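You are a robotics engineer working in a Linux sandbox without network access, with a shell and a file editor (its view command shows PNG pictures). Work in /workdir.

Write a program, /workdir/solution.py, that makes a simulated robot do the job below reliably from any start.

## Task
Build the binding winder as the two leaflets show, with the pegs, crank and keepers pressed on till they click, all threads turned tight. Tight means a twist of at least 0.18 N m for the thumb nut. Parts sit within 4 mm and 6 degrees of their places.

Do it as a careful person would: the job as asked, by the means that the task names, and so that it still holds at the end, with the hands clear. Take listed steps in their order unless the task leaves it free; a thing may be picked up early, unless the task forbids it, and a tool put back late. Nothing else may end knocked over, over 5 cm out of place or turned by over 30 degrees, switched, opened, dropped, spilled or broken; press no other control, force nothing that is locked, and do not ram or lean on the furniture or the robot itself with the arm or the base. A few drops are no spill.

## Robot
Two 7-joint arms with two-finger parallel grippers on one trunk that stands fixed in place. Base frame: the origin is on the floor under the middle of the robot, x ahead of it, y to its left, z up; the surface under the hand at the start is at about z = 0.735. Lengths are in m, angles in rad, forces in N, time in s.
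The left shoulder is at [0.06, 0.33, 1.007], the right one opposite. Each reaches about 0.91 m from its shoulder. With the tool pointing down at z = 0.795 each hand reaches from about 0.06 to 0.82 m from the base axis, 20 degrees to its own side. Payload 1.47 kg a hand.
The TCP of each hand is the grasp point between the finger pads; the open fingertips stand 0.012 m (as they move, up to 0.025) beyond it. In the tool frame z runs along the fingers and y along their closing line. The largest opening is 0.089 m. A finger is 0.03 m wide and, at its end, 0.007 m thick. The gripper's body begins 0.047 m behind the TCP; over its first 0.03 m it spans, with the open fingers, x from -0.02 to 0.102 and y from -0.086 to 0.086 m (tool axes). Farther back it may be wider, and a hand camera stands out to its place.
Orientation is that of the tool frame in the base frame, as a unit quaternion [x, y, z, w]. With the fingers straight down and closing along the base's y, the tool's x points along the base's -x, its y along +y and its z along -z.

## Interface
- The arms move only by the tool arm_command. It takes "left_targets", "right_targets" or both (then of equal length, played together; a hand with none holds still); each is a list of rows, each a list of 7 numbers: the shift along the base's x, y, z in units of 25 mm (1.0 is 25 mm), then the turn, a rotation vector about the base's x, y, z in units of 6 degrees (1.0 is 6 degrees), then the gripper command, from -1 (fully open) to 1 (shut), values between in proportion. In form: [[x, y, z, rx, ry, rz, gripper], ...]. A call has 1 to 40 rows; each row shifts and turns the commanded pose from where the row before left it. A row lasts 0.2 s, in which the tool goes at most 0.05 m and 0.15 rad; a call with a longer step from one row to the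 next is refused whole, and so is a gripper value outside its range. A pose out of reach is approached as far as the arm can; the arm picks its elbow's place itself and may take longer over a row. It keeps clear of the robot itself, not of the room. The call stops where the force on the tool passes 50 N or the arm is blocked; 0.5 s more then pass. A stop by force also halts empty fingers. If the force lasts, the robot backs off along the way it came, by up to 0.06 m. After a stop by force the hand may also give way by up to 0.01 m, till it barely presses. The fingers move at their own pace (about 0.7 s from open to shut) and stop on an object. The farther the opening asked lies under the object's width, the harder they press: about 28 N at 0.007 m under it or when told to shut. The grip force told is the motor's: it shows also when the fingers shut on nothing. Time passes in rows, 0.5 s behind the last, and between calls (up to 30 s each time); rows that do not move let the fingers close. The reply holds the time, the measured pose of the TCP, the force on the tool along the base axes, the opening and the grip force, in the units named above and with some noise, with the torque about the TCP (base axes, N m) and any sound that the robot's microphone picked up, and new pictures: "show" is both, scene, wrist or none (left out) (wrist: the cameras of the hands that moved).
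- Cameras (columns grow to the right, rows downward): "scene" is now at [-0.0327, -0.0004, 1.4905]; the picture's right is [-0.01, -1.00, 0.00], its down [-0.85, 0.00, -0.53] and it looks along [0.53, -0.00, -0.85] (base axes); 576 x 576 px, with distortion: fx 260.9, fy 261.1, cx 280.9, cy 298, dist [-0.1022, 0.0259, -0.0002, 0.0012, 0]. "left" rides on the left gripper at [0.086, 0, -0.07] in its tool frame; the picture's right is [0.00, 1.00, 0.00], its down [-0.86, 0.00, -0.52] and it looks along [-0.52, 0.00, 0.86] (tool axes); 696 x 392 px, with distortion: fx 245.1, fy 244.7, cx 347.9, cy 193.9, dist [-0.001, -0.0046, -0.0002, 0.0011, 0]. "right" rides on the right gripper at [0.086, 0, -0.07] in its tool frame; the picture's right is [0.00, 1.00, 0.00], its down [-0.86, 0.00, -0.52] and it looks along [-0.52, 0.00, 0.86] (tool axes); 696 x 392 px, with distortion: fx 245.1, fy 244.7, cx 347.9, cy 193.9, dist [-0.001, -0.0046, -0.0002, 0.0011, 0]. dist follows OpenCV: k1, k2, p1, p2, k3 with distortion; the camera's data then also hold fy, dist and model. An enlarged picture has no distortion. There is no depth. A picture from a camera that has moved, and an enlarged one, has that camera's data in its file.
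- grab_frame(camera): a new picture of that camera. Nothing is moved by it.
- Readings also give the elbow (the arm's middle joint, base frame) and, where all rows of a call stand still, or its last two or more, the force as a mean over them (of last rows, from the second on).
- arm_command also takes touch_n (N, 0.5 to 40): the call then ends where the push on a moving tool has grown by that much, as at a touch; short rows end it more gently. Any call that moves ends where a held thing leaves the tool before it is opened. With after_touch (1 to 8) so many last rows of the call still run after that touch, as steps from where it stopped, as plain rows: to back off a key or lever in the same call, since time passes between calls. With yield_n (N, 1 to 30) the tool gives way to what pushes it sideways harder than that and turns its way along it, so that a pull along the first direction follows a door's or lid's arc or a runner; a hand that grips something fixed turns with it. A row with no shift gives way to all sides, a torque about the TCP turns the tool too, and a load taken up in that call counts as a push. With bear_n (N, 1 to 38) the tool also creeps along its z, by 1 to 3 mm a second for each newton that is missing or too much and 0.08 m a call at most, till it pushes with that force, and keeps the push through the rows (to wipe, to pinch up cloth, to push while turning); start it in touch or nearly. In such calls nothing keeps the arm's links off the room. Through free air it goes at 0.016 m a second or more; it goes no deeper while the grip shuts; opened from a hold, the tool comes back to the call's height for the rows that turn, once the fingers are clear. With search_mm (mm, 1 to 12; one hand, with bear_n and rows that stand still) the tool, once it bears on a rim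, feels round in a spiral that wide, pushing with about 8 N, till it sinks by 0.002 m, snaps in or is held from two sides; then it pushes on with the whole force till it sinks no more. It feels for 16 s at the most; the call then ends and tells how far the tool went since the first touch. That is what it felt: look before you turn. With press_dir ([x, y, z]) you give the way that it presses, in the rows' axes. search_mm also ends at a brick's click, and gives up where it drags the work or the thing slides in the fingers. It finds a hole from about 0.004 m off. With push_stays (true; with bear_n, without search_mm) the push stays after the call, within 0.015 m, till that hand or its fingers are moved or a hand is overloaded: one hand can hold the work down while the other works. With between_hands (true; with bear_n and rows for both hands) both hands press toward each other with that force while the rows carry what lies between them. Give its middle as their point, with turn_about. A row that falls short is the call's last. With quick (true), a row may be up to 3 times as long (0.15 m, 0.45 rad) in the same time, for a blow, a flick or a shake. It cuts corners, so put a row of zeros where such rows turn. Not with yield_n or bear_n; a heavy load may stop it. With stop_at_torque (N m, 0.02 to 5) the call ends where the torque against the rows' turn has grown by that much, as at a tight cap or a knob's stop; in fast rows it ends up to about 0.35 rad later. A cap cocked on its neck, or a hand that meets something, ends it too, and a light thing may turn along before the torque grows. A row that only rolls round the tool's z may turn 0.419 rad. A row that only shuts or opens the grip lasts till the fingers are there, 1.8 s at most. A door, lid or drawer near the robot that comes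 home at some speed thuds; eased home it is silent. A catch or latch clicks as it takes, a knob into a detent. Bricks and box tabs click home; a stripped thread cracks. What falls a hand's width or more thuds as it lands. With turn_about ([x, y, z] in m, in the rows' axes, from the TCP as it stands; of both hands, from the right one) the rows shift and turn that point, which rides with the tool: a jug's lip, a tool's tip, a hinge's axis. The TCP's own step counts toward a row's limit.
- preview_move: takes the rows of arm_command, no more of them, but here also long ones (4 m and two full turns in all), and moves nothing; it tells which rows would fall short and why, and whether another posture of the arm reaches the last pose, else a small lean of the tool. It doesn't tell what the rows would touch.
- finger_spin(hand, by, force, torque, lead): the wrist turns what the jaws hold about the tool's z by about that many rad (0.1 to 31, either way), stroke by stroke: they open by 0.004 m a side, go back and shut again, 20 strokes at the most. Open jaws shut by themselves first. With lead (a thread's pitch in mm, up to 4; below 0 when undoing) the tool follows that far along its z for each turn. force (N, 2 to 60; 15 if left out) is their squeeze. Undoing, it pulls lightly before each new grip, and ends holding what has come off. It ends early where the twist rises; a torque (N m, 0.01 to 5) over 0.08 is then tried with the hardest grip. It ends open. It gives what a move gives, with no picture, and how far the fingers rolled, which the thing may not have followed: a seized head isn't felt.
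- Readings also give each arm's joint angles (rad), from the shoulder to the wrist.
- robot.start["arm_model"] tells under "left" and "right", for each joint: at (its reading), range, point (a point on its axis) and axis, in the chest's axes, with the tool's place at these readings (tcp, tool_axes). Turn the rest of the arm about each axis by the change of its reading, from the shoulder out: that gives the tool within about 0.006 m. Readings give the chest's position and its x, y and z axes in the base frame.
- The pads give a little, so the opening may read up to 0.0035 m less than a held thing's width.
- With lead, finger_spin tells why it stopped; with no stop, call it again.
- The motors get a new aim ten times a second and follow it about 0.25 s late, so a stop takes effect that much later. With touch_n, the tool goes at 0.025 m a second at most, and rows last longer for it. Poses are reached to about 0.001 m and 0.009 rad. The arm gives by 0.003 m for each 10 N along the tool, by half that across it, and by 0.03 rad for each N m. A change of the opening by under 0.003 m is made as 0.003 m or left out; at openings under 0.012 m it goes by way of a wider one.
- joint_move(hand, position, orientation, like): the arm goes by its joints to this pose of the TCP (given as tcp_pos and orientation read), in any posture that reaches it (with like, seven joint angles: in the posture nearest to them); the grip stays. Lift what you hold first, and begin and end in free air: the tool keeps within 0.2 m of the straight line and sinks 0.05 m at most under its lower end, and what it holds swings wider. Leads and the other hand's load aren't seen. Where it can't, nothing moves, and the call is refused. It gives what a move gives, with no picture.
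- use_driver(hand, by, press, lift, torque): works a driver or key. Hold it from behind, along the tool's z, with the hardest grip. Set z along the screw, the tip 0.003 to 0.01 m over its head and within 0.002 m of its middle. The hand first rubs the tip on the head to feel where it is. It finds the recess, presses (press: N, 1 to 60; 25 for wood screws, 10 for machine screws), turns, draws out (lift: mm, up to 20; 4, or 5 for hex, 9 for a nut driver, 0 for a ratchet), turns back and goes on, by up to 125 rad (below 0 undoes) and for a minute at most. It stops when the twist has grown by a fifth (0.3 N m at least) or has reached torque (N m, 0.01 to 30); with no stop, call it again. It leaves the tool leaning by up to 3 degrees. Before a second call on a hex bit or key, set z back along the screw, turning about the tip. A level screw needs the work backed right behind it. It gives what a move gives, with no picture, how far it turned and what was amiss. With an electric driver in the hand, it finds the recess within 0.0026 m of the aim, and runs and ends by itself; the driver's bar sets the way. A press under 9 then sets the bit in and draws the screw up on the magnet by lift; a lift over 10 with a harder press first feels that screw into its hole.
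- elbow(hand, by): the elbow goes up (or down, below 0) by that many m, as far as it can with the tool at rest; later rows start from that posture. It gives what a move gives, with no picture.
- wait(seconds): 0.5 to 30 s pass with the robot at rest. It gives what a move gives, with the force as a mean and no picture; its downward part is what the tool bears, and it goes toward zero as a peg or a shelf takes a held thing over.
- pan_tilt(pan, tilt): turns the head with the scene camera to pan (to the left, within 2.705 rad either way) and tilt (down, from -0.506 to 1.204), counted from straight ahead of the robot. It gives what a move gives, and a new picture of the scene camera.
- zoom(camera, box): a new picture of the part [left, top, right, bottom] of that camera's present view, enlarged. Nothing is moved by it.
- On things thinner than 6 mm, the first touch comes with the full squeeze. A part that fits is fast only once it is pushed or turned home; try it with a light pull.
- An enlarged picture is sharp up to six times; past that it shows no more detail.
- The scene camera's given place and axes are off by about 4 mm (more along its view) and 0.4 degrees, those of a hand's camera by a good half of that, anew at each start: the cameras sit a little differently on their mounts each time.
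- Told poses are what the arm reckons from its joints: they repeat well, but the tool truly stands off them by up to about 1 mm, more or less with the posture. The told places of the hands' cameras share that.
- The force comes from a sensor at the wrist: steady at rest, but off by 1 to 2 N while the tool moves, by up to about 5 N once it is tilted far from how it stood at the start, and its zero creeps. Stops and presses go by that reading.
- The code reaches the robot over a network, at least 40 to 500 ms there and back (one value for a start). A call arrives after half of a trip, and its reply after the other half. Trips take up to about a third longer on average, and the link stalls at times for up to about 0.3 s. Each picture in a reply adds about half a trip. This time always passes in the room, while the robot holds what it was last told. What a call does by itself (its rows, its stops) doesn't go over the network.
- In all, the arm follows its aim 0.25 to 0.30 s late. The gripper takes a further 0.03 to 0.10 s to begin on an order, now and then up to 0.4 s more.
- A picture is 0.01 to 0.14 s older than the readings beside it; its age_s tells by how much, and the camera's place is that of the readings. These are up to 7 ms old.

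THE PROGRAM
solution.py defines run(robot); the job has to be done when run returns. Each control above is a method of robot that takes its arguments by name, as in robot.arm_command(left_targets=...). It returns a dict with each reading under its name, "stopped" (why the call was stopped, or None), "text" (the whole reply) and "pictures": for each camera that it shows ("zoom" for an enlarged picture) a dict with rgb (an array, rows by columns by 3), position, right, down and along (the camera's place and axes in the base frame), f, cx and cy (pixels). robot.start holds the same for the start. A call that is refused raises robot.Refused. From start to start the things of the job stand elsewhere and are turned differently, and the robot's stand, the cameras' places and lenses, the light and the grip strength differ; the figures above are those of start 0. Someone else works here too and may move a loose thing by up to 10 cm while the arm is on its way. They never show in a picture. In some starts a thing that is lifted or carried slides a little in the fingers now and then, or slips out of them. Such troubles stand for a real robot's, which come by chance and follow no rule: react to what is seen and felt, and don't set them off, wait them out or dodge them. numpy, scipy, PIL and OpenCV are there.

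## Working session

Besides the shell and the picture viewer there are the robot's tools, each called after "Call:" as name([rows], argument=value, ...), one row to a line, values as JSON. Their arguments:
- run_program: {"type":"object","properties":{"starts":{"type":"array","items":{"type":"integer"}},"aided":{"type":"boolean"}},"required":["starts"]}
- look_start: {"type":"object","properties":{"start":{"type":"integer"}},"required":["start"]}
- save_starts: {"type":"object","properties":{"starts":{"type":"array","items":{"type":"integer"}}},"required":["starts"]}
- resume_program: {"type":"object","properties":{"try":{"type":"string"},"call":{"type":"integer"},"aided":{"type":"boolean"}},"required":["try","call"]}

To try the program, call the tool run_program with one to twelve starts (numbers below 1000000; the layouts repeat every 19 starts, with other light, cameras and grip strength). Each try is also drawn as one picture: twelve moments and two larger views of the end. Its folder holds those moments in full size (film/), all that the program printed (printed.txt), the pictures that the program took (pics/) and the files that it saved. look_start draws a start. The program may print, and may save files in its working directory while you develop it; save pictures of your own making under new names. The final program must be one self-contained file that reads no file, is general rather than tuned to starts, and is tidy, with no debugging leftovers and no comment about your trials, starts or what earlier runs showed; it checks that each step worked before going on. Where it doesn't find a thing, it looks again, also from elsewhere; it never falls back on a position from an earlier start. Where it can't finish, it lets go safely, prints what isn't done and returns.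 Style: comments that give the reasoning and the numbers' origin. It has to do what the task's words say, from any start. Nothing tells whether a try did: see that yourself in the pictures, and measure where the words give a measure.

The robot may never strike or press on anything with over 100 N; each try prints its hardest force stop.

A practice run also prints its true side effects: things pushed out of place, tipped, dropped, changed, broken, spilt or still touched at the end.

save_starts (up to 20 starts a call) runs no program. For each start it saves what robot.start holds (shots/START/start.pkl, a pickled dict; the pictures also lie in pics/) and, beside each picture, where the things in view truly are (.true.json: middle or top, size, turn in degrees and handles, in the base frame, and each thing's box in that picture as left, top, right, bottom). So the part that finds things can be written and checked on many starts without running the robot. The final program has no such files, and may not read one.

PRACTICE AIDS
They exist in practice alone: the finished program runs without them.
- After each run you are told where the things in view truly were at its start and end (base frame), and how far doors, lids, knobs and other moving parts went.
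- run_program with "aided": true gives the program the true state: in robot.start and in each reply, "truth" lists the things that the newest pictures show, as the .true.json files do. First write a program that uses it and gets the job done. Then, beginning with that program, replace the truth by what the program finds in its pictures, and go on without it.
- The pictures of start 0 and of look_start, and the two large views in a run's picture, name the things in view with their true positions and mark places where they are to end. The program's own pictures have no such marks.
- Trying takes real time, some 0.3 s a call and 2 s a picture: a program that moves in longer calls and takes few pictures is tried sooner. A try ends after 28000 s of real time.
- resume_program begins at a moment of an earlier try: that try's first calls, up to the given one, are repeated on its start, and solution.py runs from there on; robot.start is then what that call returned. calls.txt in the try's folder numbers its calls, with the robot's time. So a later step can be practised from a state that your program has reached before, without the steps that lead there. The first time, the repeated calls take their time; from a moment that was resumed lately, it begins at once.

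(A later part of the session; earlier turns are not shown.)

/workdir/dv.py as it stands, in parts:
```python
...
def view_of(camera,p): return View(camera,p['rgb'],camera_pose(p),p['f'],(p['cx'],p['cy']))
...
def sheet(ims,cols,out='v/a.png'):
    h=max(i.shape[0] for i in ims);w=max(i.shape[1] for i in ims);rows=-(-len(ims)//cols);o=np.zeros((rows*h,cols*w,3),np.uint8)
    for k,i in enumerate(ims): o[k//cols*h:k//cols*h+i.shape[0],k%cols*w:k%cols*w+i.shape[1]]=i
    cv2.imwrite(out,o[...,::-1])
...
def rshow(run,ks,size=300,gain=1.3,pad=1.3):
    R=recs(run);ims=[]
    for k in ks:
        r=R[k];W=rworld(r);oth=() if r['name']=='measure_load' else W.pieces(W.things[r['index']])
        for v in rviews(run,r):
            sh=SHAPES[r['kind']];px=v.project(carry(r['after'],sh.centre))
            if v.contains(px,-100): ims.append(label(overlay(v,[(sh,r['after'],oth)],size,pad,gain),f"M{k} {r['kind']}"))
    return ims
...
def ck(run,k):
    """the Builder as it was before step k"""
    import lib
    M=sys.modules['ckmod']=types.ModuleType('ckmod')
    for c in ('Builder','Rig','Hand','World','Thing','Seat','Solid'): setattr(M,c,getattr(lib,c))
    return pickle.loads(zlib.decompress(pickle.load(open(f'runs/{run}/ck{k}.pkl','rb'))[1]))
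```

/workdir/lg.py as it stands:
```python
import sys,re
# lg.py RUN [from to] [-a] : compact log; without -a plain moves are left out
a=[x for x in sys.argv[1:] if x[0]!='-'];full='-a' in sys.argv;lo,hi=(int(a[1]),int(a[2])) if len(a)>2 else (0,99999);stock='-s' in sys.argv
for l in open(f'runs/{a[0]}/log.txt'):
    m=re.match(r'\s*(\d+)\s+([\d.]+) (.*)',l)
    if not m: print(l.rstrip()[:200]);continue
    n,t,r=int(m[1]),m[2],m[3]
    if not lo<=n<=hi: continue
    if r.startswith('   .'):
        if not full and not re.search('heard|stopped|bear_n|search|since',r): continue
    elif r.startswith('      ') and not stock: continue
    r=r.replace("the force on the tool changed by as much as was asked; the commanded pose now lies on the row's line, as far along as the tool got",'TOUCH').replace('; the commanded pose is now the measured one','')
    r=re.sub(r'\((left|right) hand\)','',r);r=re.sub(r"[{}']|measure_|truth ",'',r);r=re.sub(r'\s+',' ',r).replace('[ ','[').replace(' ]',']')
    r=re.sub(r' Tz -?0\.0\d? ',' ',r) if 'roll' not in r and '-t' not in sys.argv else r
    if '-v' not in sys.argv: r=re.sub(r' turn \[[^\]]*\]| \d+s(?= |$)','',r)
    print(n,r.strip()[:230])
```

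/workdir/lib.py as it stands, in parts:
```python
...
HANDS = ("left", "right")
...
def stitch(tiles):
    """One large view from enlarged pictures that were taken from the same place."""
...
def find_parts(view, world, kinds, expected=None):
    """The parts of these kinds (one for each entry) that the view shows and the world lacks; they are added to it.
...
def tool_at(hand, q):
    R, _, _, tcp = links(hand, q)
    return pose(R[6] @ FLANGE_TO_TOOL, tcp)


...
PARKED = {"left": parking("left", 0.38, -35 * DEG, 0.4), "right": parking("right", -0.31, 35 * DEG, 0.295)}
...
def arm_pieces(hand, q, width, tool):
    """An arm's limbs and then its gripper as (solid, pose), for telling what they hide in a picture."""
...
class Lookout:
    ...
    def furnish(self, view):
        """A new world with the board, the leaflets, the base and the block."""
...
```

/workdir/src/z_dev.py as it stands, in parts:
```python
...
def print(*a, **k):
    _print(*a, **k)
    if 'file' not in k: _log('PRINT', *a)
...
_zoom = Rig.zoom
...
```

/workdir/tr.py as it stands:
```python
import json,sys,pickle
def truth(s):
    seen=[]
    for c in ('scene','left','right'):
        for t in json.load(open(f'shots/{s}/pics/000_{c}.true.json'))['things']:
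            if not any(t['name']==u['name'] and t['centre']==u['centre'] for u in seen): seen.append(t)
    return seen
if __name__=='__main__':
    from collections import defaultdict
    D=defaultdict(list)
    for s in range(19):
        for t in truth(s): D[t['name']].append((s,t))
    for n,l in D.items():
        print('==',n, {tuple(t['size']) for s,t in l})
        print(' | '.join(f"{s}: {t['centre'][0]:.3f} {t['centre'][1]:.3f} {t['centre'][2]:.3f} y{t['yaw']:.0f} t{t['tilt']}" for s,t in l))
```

```bash
cd /workdir && for r in runs/019_start{4,5,9,10} runs/022_start{39,44,49,33,54,55}; do echo "== $r"; awk '/STEP 11/{f=1} /STEP 12/{f=0} f' $r/log.txt | grep "PLAN\|load reel\|PRINT" | sed 's/ short.\? open.. care1//g;s/ real.*//;s/| truth.*//;s/measure_//' | cut -c12-150; done; python3 lg.py 022_start50 538 547 -a | cut -c1-150;  python3 lg.py 022_start45 581 592 -a | cut -c1-150
```

```text
== runs/019_start4
 PLAN M77 reel r w22 tilt90 az62 c1.4 -> r w22 tilt0 az142 c0.7 seat 2s
  M80 load reel  share 0.64 moved [-1.   0.8  2.5] turn [-0.1 -2.5 -0.6]  3s 
 PRINT Trying again: the reel stuck 28 mm short of its place
  M84 load reel  share 0.59 moved [-0.  -0.2 -1.9] turn [0.3 1.8 0.4]  3s 
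== runs/019_start5
 PLAN M69 reel l w22 tilt14 az46 c1.4 -> l w22 tilt75 az-89 c1.3 seat 1s
  M72 load reel  share 0.72 moved [-10.1  -0.2   1.2] turn [  0.2 -11.3  -0.5]  3s 
== runs/019_start9
 PLAN M78 reel r w22 tilt30 az-9 c0.5 -> r w22 tilt60 az120 c2.9 seat 4s
  M81 load reel  share 0.64 moved [ 0.2 -0.1 -0.1] turn [ 0.2 -0.9  0.2]  3s 
 PRINT Trying again: the reel stuck 28 mm short of its place
  M85 load reel  share 0.68 moved [-0.5 -0.1  0.5] turn [-0.2 -0.7  0.1]  3s 
== runs/019_start10
 PLAN M83 reel l w22 tilt15 az37 c0.5 -> l w22 tilt75 az-69 c2.5 seat 2s
 PRINT Trying again: no way was found for the left arm
 PRINT Trying again: no way was found for the left arm
  M90 load reel  share 0.65 moved [-21.6   0.9   0.7] turn [  0.5 -25.   -0.9]  1s 
 PLAN M91 reel l w42 tilt1 az89 c0.0 -> l w42 tilt0 az19 c0.2 seat 0s
  M93 load reel  share 0.53 moved [-1.  -0.6 -0.3] turn [ 0.1 -0.8  2.1]  2s 
== runs/022_start39
 PLAN M84 reel r w22 tilt90 az43 c1.4 -> r w22 tilt1 az0 c0.2 stopover 1s
  M87 load reel  share 0.66 moved [-0.6  0.7  0.9] turn [ 0.4 -0.5 -0.8]  1s 
 PLAN M88 reel l w42 tilt30 az-89 c0.2 -> l w42 tilt30 az-94 c1.3 seat 4s
  M90 load reel  share 0.54 moved [ 0.6 -0.7  0.7] turn [ 0.   0.2 -1.3]  2s 
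== runs/022_start44
 PLAN M75 reel r w22 tilt30 az2 c0.5 -> r w22 tilt59 az180 c0.9 stopover 5s
 PLAN M78 reel r w22 tilt74 az64 c0.8 -> r w22 tilt15 az167 c2.1 seat 0s
 PLAN M81 reel r w22 tilt29 az1 c0.5 -> r w22 tilt59 az180 c0.9 stopover 3s
 PLAN M84 reel r w22 tilt89 az64 c1.5 -> r w22 tilt0 az134 c1.1 seat 1s
 PLAN M87 reel l w22 tilt74 az-87 c0.9 -> l w22 tilt15 az167 c1.2 seat 3s
 PLAN M90 reel r w22 tilt31 az2 c0.5 -> r w22 tilt59 az180 c0.9 stopover 2s
 PLAN M93 reel r w22 tilt89 az65 c1.5 -> r w22 tilt0 az134 c1.1 seat 0s
 PLAN M96 reel l w22 tilt74 az-87 c0.9 -> l w22 tilt15 az167 c1.2 seat 1s
 PLAN M99 reel r w22 tilt31 az2 c0.5 -> r w22 tilt59 az180 c0.9 stopover 2s
 PLAN M102 reel r w22 tilt89 az67 c1.4 -> r w22 tilt0 az134 c1.1 seat 0s
 PLAN M105 reel l w22 tilt74 az-86 c0.9 -> l w22 tilt15 az167 c1.2 seat 1s
 PLAN M108 reel r w22 tilt31 az2 c0.5 -> r w22 tilt59 az180 c0.9 stopover 2s
  M111 load reel  share 0.58 moved [ 0.1  0.7 -0.8] turn [ 0.1 -0.2  0.2]  1s 
 PLAN M112 reel l w42 tilt1 az-0 c0.0 -> l w42 tilt0 az134 c0.1 seat 2s
  M114 load reel  share 0.53 moved [ 0.  -0.1  0.2] turn [-0.1 -0.1  3.3]  3s 
== runs/022_start49
 PLAN M76 reel r w22 tilt90 az70 c1.4 -> r w22 tilt1 az0 c0.7 stopover 1s
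  M79 load reel  share 0.63 moved [-0.5 -0.8  1.4] turn [ 0.5 -0.8  0.1]  2s 
 PLAN M80 reel l w42 tilt1 az-0 c0.0 -> l w42 tilt0 az-23 c0.2 seat 0s
  M82 load reel  share 0.59 moved [-0.8  1.1  0.1] turn [-0.3 -0.3 -5.3]  2s 
== runs/022_start33
 PLAN M108 reel r w22 tilt14 az-28 c0.1 -> r w22 tilt75 az90 c1.5 seat 4s
  M111 load reel  share 0.74 moved [-5.3 -0.5  0.5] turn [-0.2 -6.2 -0.4]  3s 
== runs/022_start54
 PLAN M90 reel r w22 tilt13 az51 c0.2 -> r w22 tilt75 az91 c1.5 seat 1s
  M93 load reel  share 0.71 moved [-2.   0.1  0. ] turn [-0.2 -1.9  0.1]  3s 
== runs/022_start55
 PLAN M76 reel r w22 tilt60 az29 c0.8 -> r w22 tilt29 az-0 c0.8 stopover 2s
  M79 load reel  share 0.87 moved [ 0.3  0.2 -0.3] turn [ 0.4 -0.3 -0.1]  2s 
 PLAN M80 reel l w42 tilt1 az-180 c0.0 -> l w42 tilt0 az-175 c0.2 seat 1s
  M82 load reel  share 0.63 moved [-0.4  0.2  0.3] turn [-0.1 -0.3 -4. ]  10s 
538 . a r 1 [515.2 -180.4 893.9] F [0.1, -0.1, 0.3] w 22.1
539 . a r 5 [515.4 -180.2 952.2] F [0.5, -0.1, -1.9] w 22.1
539 INSERT reel
540 . j r 0 [604.2 -149.8 1005.7] F [0.3, -1.2, -3.1] Tz 0.11 w 22.1 dq 0.42
541 REFUSED joint_move joint_move was refused: it found no way there; nothing moved [0.175, -0.017, 0.024, 2.358, -0.754, -0.105, 1.719] [-0.667, -0.0
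542 . j r 0 [340.3 -310. 1570.] F [-1.5, -0.3, -2.9] Tz 0.12 w 22.1 dq 0.38
543 . j r 0 [582.1 -161.3 1288.6] F [-0.3, -0.6, -3.3] w 21.5 dq 0.05
544 . j r 0 [400.1 -32.2 1050.8] F [1.8, -0.5, -1.9] Tz 0.28 w 21.5 dq 0.1
545 . j r 0 [400.6 -32.3 891.2] F [0.9, -2.1, 1.1] Tz 0.31 w 13.5 dq 0.01
546 . a r 3 [375.9 3.8 911.8] F [1.9, -0.5, -1.8] Tz 0.29 w 13.5
546 PRINT Trying again: the reel has slipped
547 . a r 5 [375.7 3.4 951.9] F [2.0, -0.8, -1.9] Tz 0.32 w 13.5
547 TAKE_STOCK
581 . a r 5 [618.6 -231.7 952.] F [-0.3, -0.1, -2.1] w 22.1
581 INSERT reel
582 . j r 0 [618.8 -231.5 1021.4] F [-0.4, -0.2, -2.1] w 22.1 dq 0.0
583 . j r 0 [548. 52. 961.9] F [-0.6, 0.2, -2.4] w 22.1 dq 0.02
584 . j r 0 [547.9 51.4 892.1] F [0.8, -0.7, -2.8] w 21.5 dq 0.02
585 . a r 3 [581. 79.7 912.3] F [-0.5, -0.4, -2.1] Tz 0.12 w 21.5
589 . a r 4 [561.8 10.6 912.3] F [-0.8, 0.1, -2.5] w 21.5
592 M80 load reel share 0.78 moved [-26.5 0.8 -1.1] | off [1.1 -1.3 -1.2] tilt 58.0/58 yaw -179.4/24.0
592 M81 flat base raised share -0.19 moved [0. 0. 0.] | off [-9.4 -7.9 -0.2] tilt 0.1/0 yaw 164.7/171.0
592 PRINT Trying again: the base is not where it was
```

```bash
cd /workdir && python3 - <<'EOF'
from dv import *
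ims=rshow('022_start38',[78],400,1.3,1.25)+rshow('019_start4',[80],400,1.3,1.25)[:1];sheet(ims,3)
EOF
```

```text
(no output)
```

View /workdir/v/a.png

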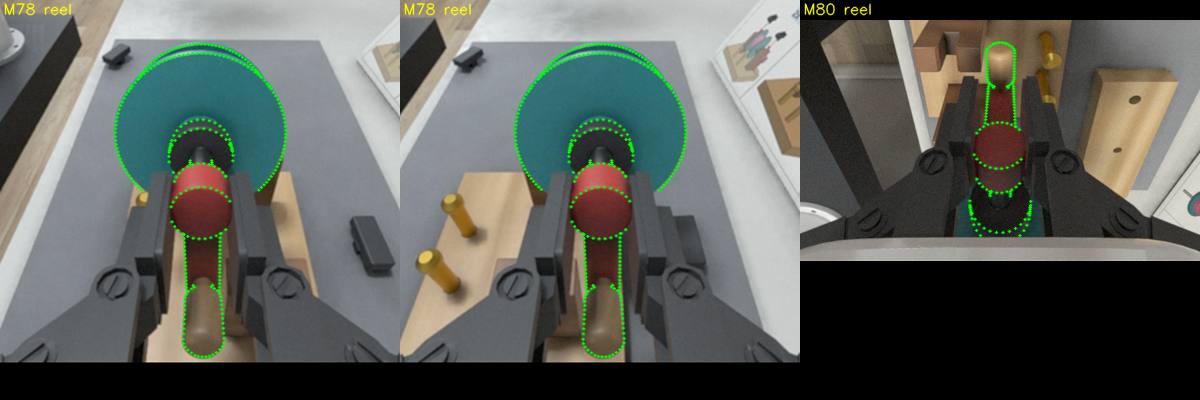

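```bash
cd /workdir; ls runs/022_start51/pics | tail -4; cat runs/022_start51/pics/$(ls runs/022_start51/pics | grep json | tail -1) | head -c 500; cat > t27.py <<'EOF'
from dv import *
import faulthandler;faulthandler.enable();faulthandler.dump_traceback_later(100,exit=True)
Z=sorted(glob.glob('runs/022_start51/pics/*_zoom.png'))[-6:];V=[]
for z in Z:
    j=json.load(open(z[:-3]+'json'));j['rgb']=cv2.imread(z)[...,::-1].copy();V.append(view_of('scene',j))
v=stitch(V);t0=time.time()
b=ck('022_start51',0)
for h in HANDS: b.rig.readings[h+'_joint angles']=PARKED[h]
for h in HANDS: v.screens+=arm_pieces(h,PARKED[h],.088,tool_at(h,PARKED[h]))
b.furnish(v);print(time.time()-t0,flush=True)
find_parts(v,b.world,b.stock);print([(t.kind,(t.middle*1000).round()) for t in b.world.things],time.time()-t0)
EOF
OMP_NUM_THREADS=1 /usr/bin/time -f "%M kB" python3 t27.py 2>&1 | tail -20
```

```text
042_zoom.json
042_zoom.png
043_zoom.json
043_zoom.png
{"position": [-0.026, 0.0109, 1.4998], "right": [0.1426, -0.9898, 0.0], "down": [-0.7695, -0.1109, -0.629], "along": [0.6226, 0.0897, -0.7774], "f": 965.3, "cx": -201.5, "cy": -18.7, "age_s": 0.113}bash: line 330: /usr/bin/time: No such file or directory
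```

```bash
cd /workdir && ls && wc -l src/*.py
```

```text
build.sh
dv.py
ed.py
exp
full.py
furn.pkl
lg.py
lib.py
mkworlds.py
mont.py
o1.txt
o2.txt
ortho.py
pics
res0.pkl
res1.pkl
rf.py
rp.py
rs.py
runs
shots
sm.py
solution.py
src
start0
t1.py
t10.py
t11.py
t12.py
t2.py
t20.py
t21.py
t22.py
t23.py
t24.py
t25.py
t26.py
t27.py
t3.py
t4.py
t5.py
t6.py
t7.py
t7b.py
t8.py
t9.py
tm.py
tn.py
tn2.py
tp.py
tr.py
v
worlds0.pkl
worlds1.pkl
   130 src/a_head.py
   200 src/b_shapes.py
    95 src/c_view.py
   166 src/d_edges.py
    61 src/e_find.py
   300 src/f_world.py
   397 src/g_arm.py
   265 src/h_grips.py
   208 src/i_rig.py
   265 src/j_eyes.py
   265 src/k_hands.py
   262 src/l_job.py
   120 src/z_dev.py
  2734 total
```

```bash
cd /workdir && cat src/h_grips.py
```

```text
# ---------------------------------------------------------------------------------------------
# Grips
# ---------------------------------------------------------------------------------------------

def patch(xs, ys, zs):
    """Points a millimetre apart in a box."""
    return np.stack(np.meshgrid(*[np.arange(low, high + 0.5) for low, high in (xs, ys, zs)]), -1).reshape(-1, 3) * MM


ON_AXIS = (0, 0)
# How a part can be pinched: the closing line, the width (mm), and where the pads can bear, midway between them.
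PINCHES = {
    "axle": [(EY, 10, patch(ON_AXIS, ON_AXIS, (100, 132)))],
    "roll": [(EY, 56, patch(ON_AXIS, ON_AXIS, (1, 31)))],
    "disc": [(EY, 25, patch(ON_AXIS, ON_AXIS, (6, 13)))],
    "nut": [(heading(15 * DEG), 30, patch(ON_AXIS, ON_AXIS, (1, 12)))],
    "crank": [(EX, 57, patch((17.5, 17.5), ON_AXIS, (1, 13))), (EY, 22, patch(ON_AXIS, ON_AXIS, (1, 16))),
              (UP, 17, patch((-7, 7), (-7, 7), (8.5, 8.5)))],
    "peg": [(EY, 12, patch(ON_AXIS, ON_AXIS, (20, 49))), (EY, 12, patch(ON_AXIS, ON_AXIS, (2, 16))),
            (UP, 63, patch((-1, 1), (-1, 1), (31.5, 31.5)))],
    "upright": [(EY, 44, patch((-10, 10), ON_AXIS, (40, 92))), (EX, 20, patch(ON_AXIS, (-22, 22), (40, 92)))],
    "keeper": [(EY, 44, patch((-8, 8), ON_AXIS, (11, 19))), (EX, 20, patch(ON_AXIS, (-20, 20), (11, 19)))],
    "reel": [(EY, 22, patch(ON_AXIS, ON_AXIS, (121, 136))),
             (UP, 42, np.vstack([circle(0, 0, 53, r, 72) for r in range(17, 45, 3)]) * MM)],
}
PAD_HALF_WIDTH, PAD_LENGTH = 14.5 * MM, 36 * MM
STAND_OFF = 0.08                # the hand comes in and leaves along its fingers, over this length


class Grips:
    """Ways to hold a kind of part, as (tool's pose in the part, width, cost, key shared by grips turned alike)."""

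    def __init__(self, kind, grips, proven=False):
        self.kind, self.proven = kind, proven
        self.poses, self.widths, self.costs, self.keys = (np.array(column) for column in zip(*grips))
        self.tested = {}

    def clears(self, g, opening):
        """Whether the fingers get round the part at this opening, and close with only the pads touching it."""
        if not self.proven and (g, opening) not in self.tested:
            skin = carry(inverse(self.poses[g]), SHAPES[self.kind].skin) - UP * MM
            self.tested[g, opening] = gripper(self.widths[g] + 3 * MM).gap(skin, MM) > 0.4 * MM and all(
                gripper(opening).gap(skin + UP * back * MM, MM) > 0.4 * MM for back in (0, 12, 25, 45))
        return self.proven or self.tested[g, opening]

    def lowest(self, poses):
        """Height of the gripper's lowest corner, for each grip and each of the part's poses."""
        heights = self.poses[:, :3, 3] @ poses[:, 2, :3].T + poses[:, 2, 3]
        for key in np.unique(self.keys):
            alike = self.keys == key
            hull = gripper(self.widths[alike][0])
            heights[alike] += (hull.corners @ self.poses[alike][0, :3, :3].T @ poses[:, 2, :3].T
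                               - hull.corner_margins[:, None]).min(0)
        return heights


@functools.lru_cache(maxsize=None)
def grips_for(kind):
    """All grips: from every 15 degrees round the closing line, at several depths and sideways shifts."""
    grips, keys = [], itertools.count()
    for closing, width, points in PINCHES[kind]:
        first = EX if closing is UP else -UP
        for angle, flip in itertools.product(np.arange(24) * 15 * DEG, (1,) if kind in ROUND else (1, -1)):
            R, key = tool_pose((0, 0, 0), closing * flip, rot(closing * angle) @ first)[:3, :3], next(keys)
            local = points @ R
            start = np.array([local[:, 0].mean(), local[0, 1], local[:, 2].min()])
            for shift, depth in itertools.product((0, -6, 6, -11, 11), (3, 4.5, 6, 7.5, 9, 11, 14, 18, 23, 29)):
                tip = start + np.array([shift, 0, depth]) * MM
                across, behind = local[:, 0] - tip[0], tip[2] - local[:, 2]
                held = (np.abs(across) < PAD_HALF_WIDTH) & (behind > 0) & (behind < PAD_LENGTH)
                if held.sum() < 5 or behind[held].max() < 2.5 * MM:
                    continue
                # A hold is good if it is spread out, lies in the middle of the pads and is not just at their tips.
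                spread = np.sqrt(12 * (across[held].var() + behind[held].var()))
                cost = 8 * MM / spread + 0.6 * (across[held].mean() / PAD_HALF_WIDTH) ** 2 + 2 * MM / behind[held].max()
                grips.append((pose(R, R @ (tip - UP * fingertip(width * MM))), width * MM, cost, key))
    return Grips(kind, grips)


def equivalents(kind, T, taking, seated):
    """The poses that are as good as T.  A round part's two ends are told apart when it is taken."""
    spins = [spin(a * 15 * DEG) for a in range(24 if kind in ROUND or (seated and kind == "crank") else 1)]
    twins = TWINS.get(kind, []) if taking or kind not in ROUND else []
    return [T @ twin @ S for twin in [np.eye(4), *twins] for S in spins]


# ---------------------------------------------------------------------------------------------
# Planning how a part gets from one place to another
# ---------------------------------------------------------------------------------------------

FAIR_COST = 6.0                 # easy transfers cost under 3; over this the arm is strained or the room is tight


class Seat:
    """A part's place on its carrier.  It goes on along the carrier's z, touching over the last travel mm;
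    it may be let go up to drop mm short, where the fingers have no room to go on."""

    def __init__(self, kind, carrier, offset, travel, drop=0):
        self.kind, self.carrier, self.offset, self.travel, self.drop = kind, carrier, offset, travel * MM, drop * MM

    @property
    def T(self):
        return self.carrier.T @ self.offset

    @property
    def axis(self):
        return self.carrier.T[:3, 2]


class Reach:
    """How a hand gets to a part's place: the tool's poses on the way, and the posture to begin in."""

    def __init__(self, site, g, v, opening, path, q, cost):
        self.hand, self.seat, self.grip, self.width = site.hand, site.seat, site.grips.poses[g], site.grips.widths[g]
        self.part, self.short, self.care = site.poses[v], site.shorts[v], site.room.care
        self.opening, self.path, self.q, self.cost = opening, path, q, cost


class Site:
    """A place where one hand takes a part or leaves it, and which of the grips can be used there."""

    def __init__(self, room, hand, grips, T, taking, seat=None, near=None):
        self.room, self.hand, self.grips, self.taking, self.seat, self.near = room, hand, grips, taking, seat, near
        self.rise = seat.axis * (seat.travel + 0.035) if seat else UP * 0.06
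        poses = equivalents(grips.kind, T, taking, seat is not None)
        # A part that has slid up between the fingers may no longer reach the board before they do.
        drop = 0 if taking else seat.drop if seat else 4 * MM * grips.proven
        shorts = [0, drop] if drop else [0]
        self.poses = np.array([shifted(P, unit(self.rise) * short) for short in shorts for P in poses])
        self.shorts = np.repeat(shorts, len(poses))
        self.rough = self.rough_costs(min(BOARD_Z, carry(T, SHAPES[grips.kind].corners)[:, 2].min()))
        self.found, self.out_of_reach = {}, set()

    def rough_costs(self, floor):
        """For every grip and pose: best with the fingers down, the camera looking down and the wrist well in reach."""
        tools = self.poses[None] @ self.grips.poses[:, None]
        tilt = np.arccos(np.clip(-tools[..., 2, 2], -1, 1))
        sight = np.arccos(np.clip(-tools[..., 2, :3] @ unit(UP * 0.02 - CAMERA_MOUNT[:3, 3]), -1, 1))
        stretch = np.linalg.norm(tools[..., :3, 3] - WRIST[2] * tools[..., :3, 2] - SHOULDER[self.hand], axis=-1)
        costs = 0.4 * tilt ** 2 + 3 * np.maximum(0, sight - 55 * DEG) ** 2 + 40 * np.maximum(0, stretch - 0.55) ** 2 \
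            + 40 * np.maximum(0, 0.3 - stretch) ** 2 + 40 * self.shorts
        if self.seat:
            # Seen from straight behind, a part hides its own leading end.
            costs += 10 * np.maximum(0, 20 * DEG - sight) ** 2
        if self.near is not None:
            turn = np.einsum("...ij,ij", tools[..., :3, :3], tool_at(self.hand, self.near)[:3, :3])
            costs += 3 * (3 - turn)
        return np.where((tilt < 97 * DEG) & (stretch < 0.71) & (self.grips.lowest(self.poses) > floor + self.room.care * MM), costs, np.inf)

    def reach(self, g, v):
        room, grips = self.room, self.grips
        T, width = self.poses[v] @ grips.poses[g], grips.widths[g]
        floor = room.floor_gap(gripper(width), T)
        if floor < (0.1 + 0.9 * room.care) * MM or (grips.keys[g], v) in self.out_of_reach:
            return None
        way_in = [shifted(T, -T[:3, 2] * back) for back in (0, 0.02, 0.045, STAND_OFF)]
        way_up = [shifted(T, self.rise * share) for share in (0.2, 0.5, 1)]
        for spare, penalty in ((16 * MM, 0), (7 * MM, 0.5)):
            opening = min(width + spare, FULL_OPENING)
            gap = room.way_gap([(gripper(opening), P) for P in way_in] + [(gripper(width), P) for P in way_up])
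            if gap > 0 and grips.clears(g, opening):
                break
        else:
            return None
        path = [way_in[-1], T, way_up[-1]] if self.taking else [way_up[-1], T, way_in[-1]]
        posture = room.posture(self.hand, path, self.near)
        if posture is None:
            self.out_of_reach.add((grips.keys[g], v))
            return None
        penalty += self.taking and room.hides(path[0], carry(self.poses[v], SHAPES[grips.kind].centre))
        cost = self.rough[g, v] + penalty + 4 * MM / gap - 0.4 + 0.5 * MM / floor + 0.6 * posture[1]
        return Reach(self, g, v, opening, path, posture[0], cost)

    def best(self, g):
        """The best reach with this grip, or None."""
        if g not in self.found:
            order = [v for v in np.argsort(self.rough[g]) if np.isfinite(self.rough[g, v])]
            # Neighbouring turns are much alike: after the very best, every third is looked at first.
            order = order[:2] + order[2::3] + order[3::3] + order[4::3]
            reaches = itertools.islice(filter(None, (self.reach(g, v) for v in order)), 6)
            self.found[g] = min(reaches, key=lambda reach: reach.cost, default=None)
        return self.found[g]


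def best_pair(take, leave, limit=np.inf, patience=30):
    """The cheapest grip that serves at both sites, as (cost, reach to take, reach to leave); None if none is under the limit."""
    grips, best, tried = take.grips, None, dict.fromkeys(take.grips.keys, 0)
    bounds = grips.costs + take.rough.min(1) + leave.rough.min(1)
    for g in np.argsort(bounds):
        if bounds[g] >= limit or not patience:
            break
        if tried[grips.keys[g]] < 3 and grips.clears(g, min(grips.widths[g] + 16 * MM, FULL_OPENING)) \
                and take.best(g) and leave.best(g):
            patience -= 1
            tried[grips.keys[g]] += 1
            cost = grips.costs[g] + take.best(g).cost + leave.best(g).cost
            if cost < limit:
                best, limit = (cost, take.best(g), leave.best(g)), cost
    return best


def free_spots(world, thing, count):
    """Places on the board with room for the thing, well apart, the roomiest near the middle first."""
    grid = carry(world.board, patch((-33, 33), (-12, 12), (0.9, 0.9)) * 10)
    others = np.vstack([carry(other.T, other.shape.skin[::5]) for other in world.things if other is not thing]
                       + [carry(T, along_edges(solid.edges, 0.02)[0]) for solid, T in world.leaflets])
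    room = cKDTree(others[:, :2]).query(grid[:, :2])[0] - thing.shape.radius
    edge = (np.array([0.38, 0.17]) - np.abs(carry(inverse(world.board), grid)[:, :2])).min(1) - thing.shape.radius
    merit = np.where((room > 0.015) & (edge > 0), np.minimum(room, 0.07) - 0.15 * np.linalg.norm(
        grid[:, :2] - (0.42, 0), axis=1), -np.inf)
    spots = []
    while len(spots) < count and np.isfinite(merit.max()):
        spots.append(grid[merit.argmax()])
        merit[np.linalg.norm(grid - spots[-1], axis=1) < 0.1] = -np.inf
    return spots


def stopovers(world, thing, spots=4):
    """Poses in which a part can be set down on its way."""
    shape, kind = thing.shape, thing.kind
    # Where it can, a part is set down the way up in which it is to go on; a peg or the axle would topple.
    ups = {"peg": RESTS["peg"][:1], "axle": RESTS["axle"][1:], "crank": RESTS["crank"][:3], "reel": RESTS["reel"][:1],
           "upright": RESTS["upright"][:2], "keeper": RESTS["keeper"]}.get(kind, RESTS[kind][:1])
    for spot, up in itertools.product(free_spots(world, thing, spots), ups):
        for yaw in range(0, 1 if kind in ROUND and up[2] > 0.99 else 360, 45):
            R = rot(UP * yaw * DEG) @ swing(up, UP)
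            middle = R @ shape.centre
            yield pose(R, spot - (middle[0], middle[1], (shape.corners @ R[2]).min()))


def plan_transfer(world, thing, seat, rooms):
    """How to take the thing next and where to leave it: on its seat if that goes well, or else at a stopover.

    rooms holds each hand's Room.
    """
    grips = grips_for(thing.kind)
    takes = {hand: Site(rooms[hand], hand, grips, thing.T, True, thing.seat) for hand in HANDS}
    seats = {hand: Site(rooms[hand], hand, grips, seat.T, False, seat) for hand in HANDS}

    def cheapest(sites, targets, limit, patience):
        best = None
        for hand in HANDS:
            best = best_pair(sites[hand], targets[hand], best[0] if best else limit, patience) or best
        return best

    best = cheapest(takes, seats, np.inf, 30)
    if best and best[0] < FAIR_COST:
        return best
    # A stopover counts by the dearer of its two legs, and has to be clearly better.
    limit, blind = best[0] - 1 if best else np.inf, []
    for T in stopovers(world, thing):
        first = cheapest(takes, {hand: Site(rooms[hand], hand, grips, T, False) for hand in HANDS}, limit, 3)
        if first:
            second = cheapest({hand: Site(rooms[hand], hand, grips, T, True) for hand in HANDS}, seats, limit, 3)
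            if second:
                best, limit = first, max(first[0], second[0])
                if limit < FAIR_COST - 1:
                    break
            else:
                blind.append(first)
    # With no way in two legs, any stopover that turns the part over is a step forward.
    turning = [leg for leg in blind if angle_between(leg[2].part[2, :3], leg[1].part[2, :3]) > 30 * DEG]
    return best or min(turning or blind, key=lambda leg: leg[0], default=None)
```

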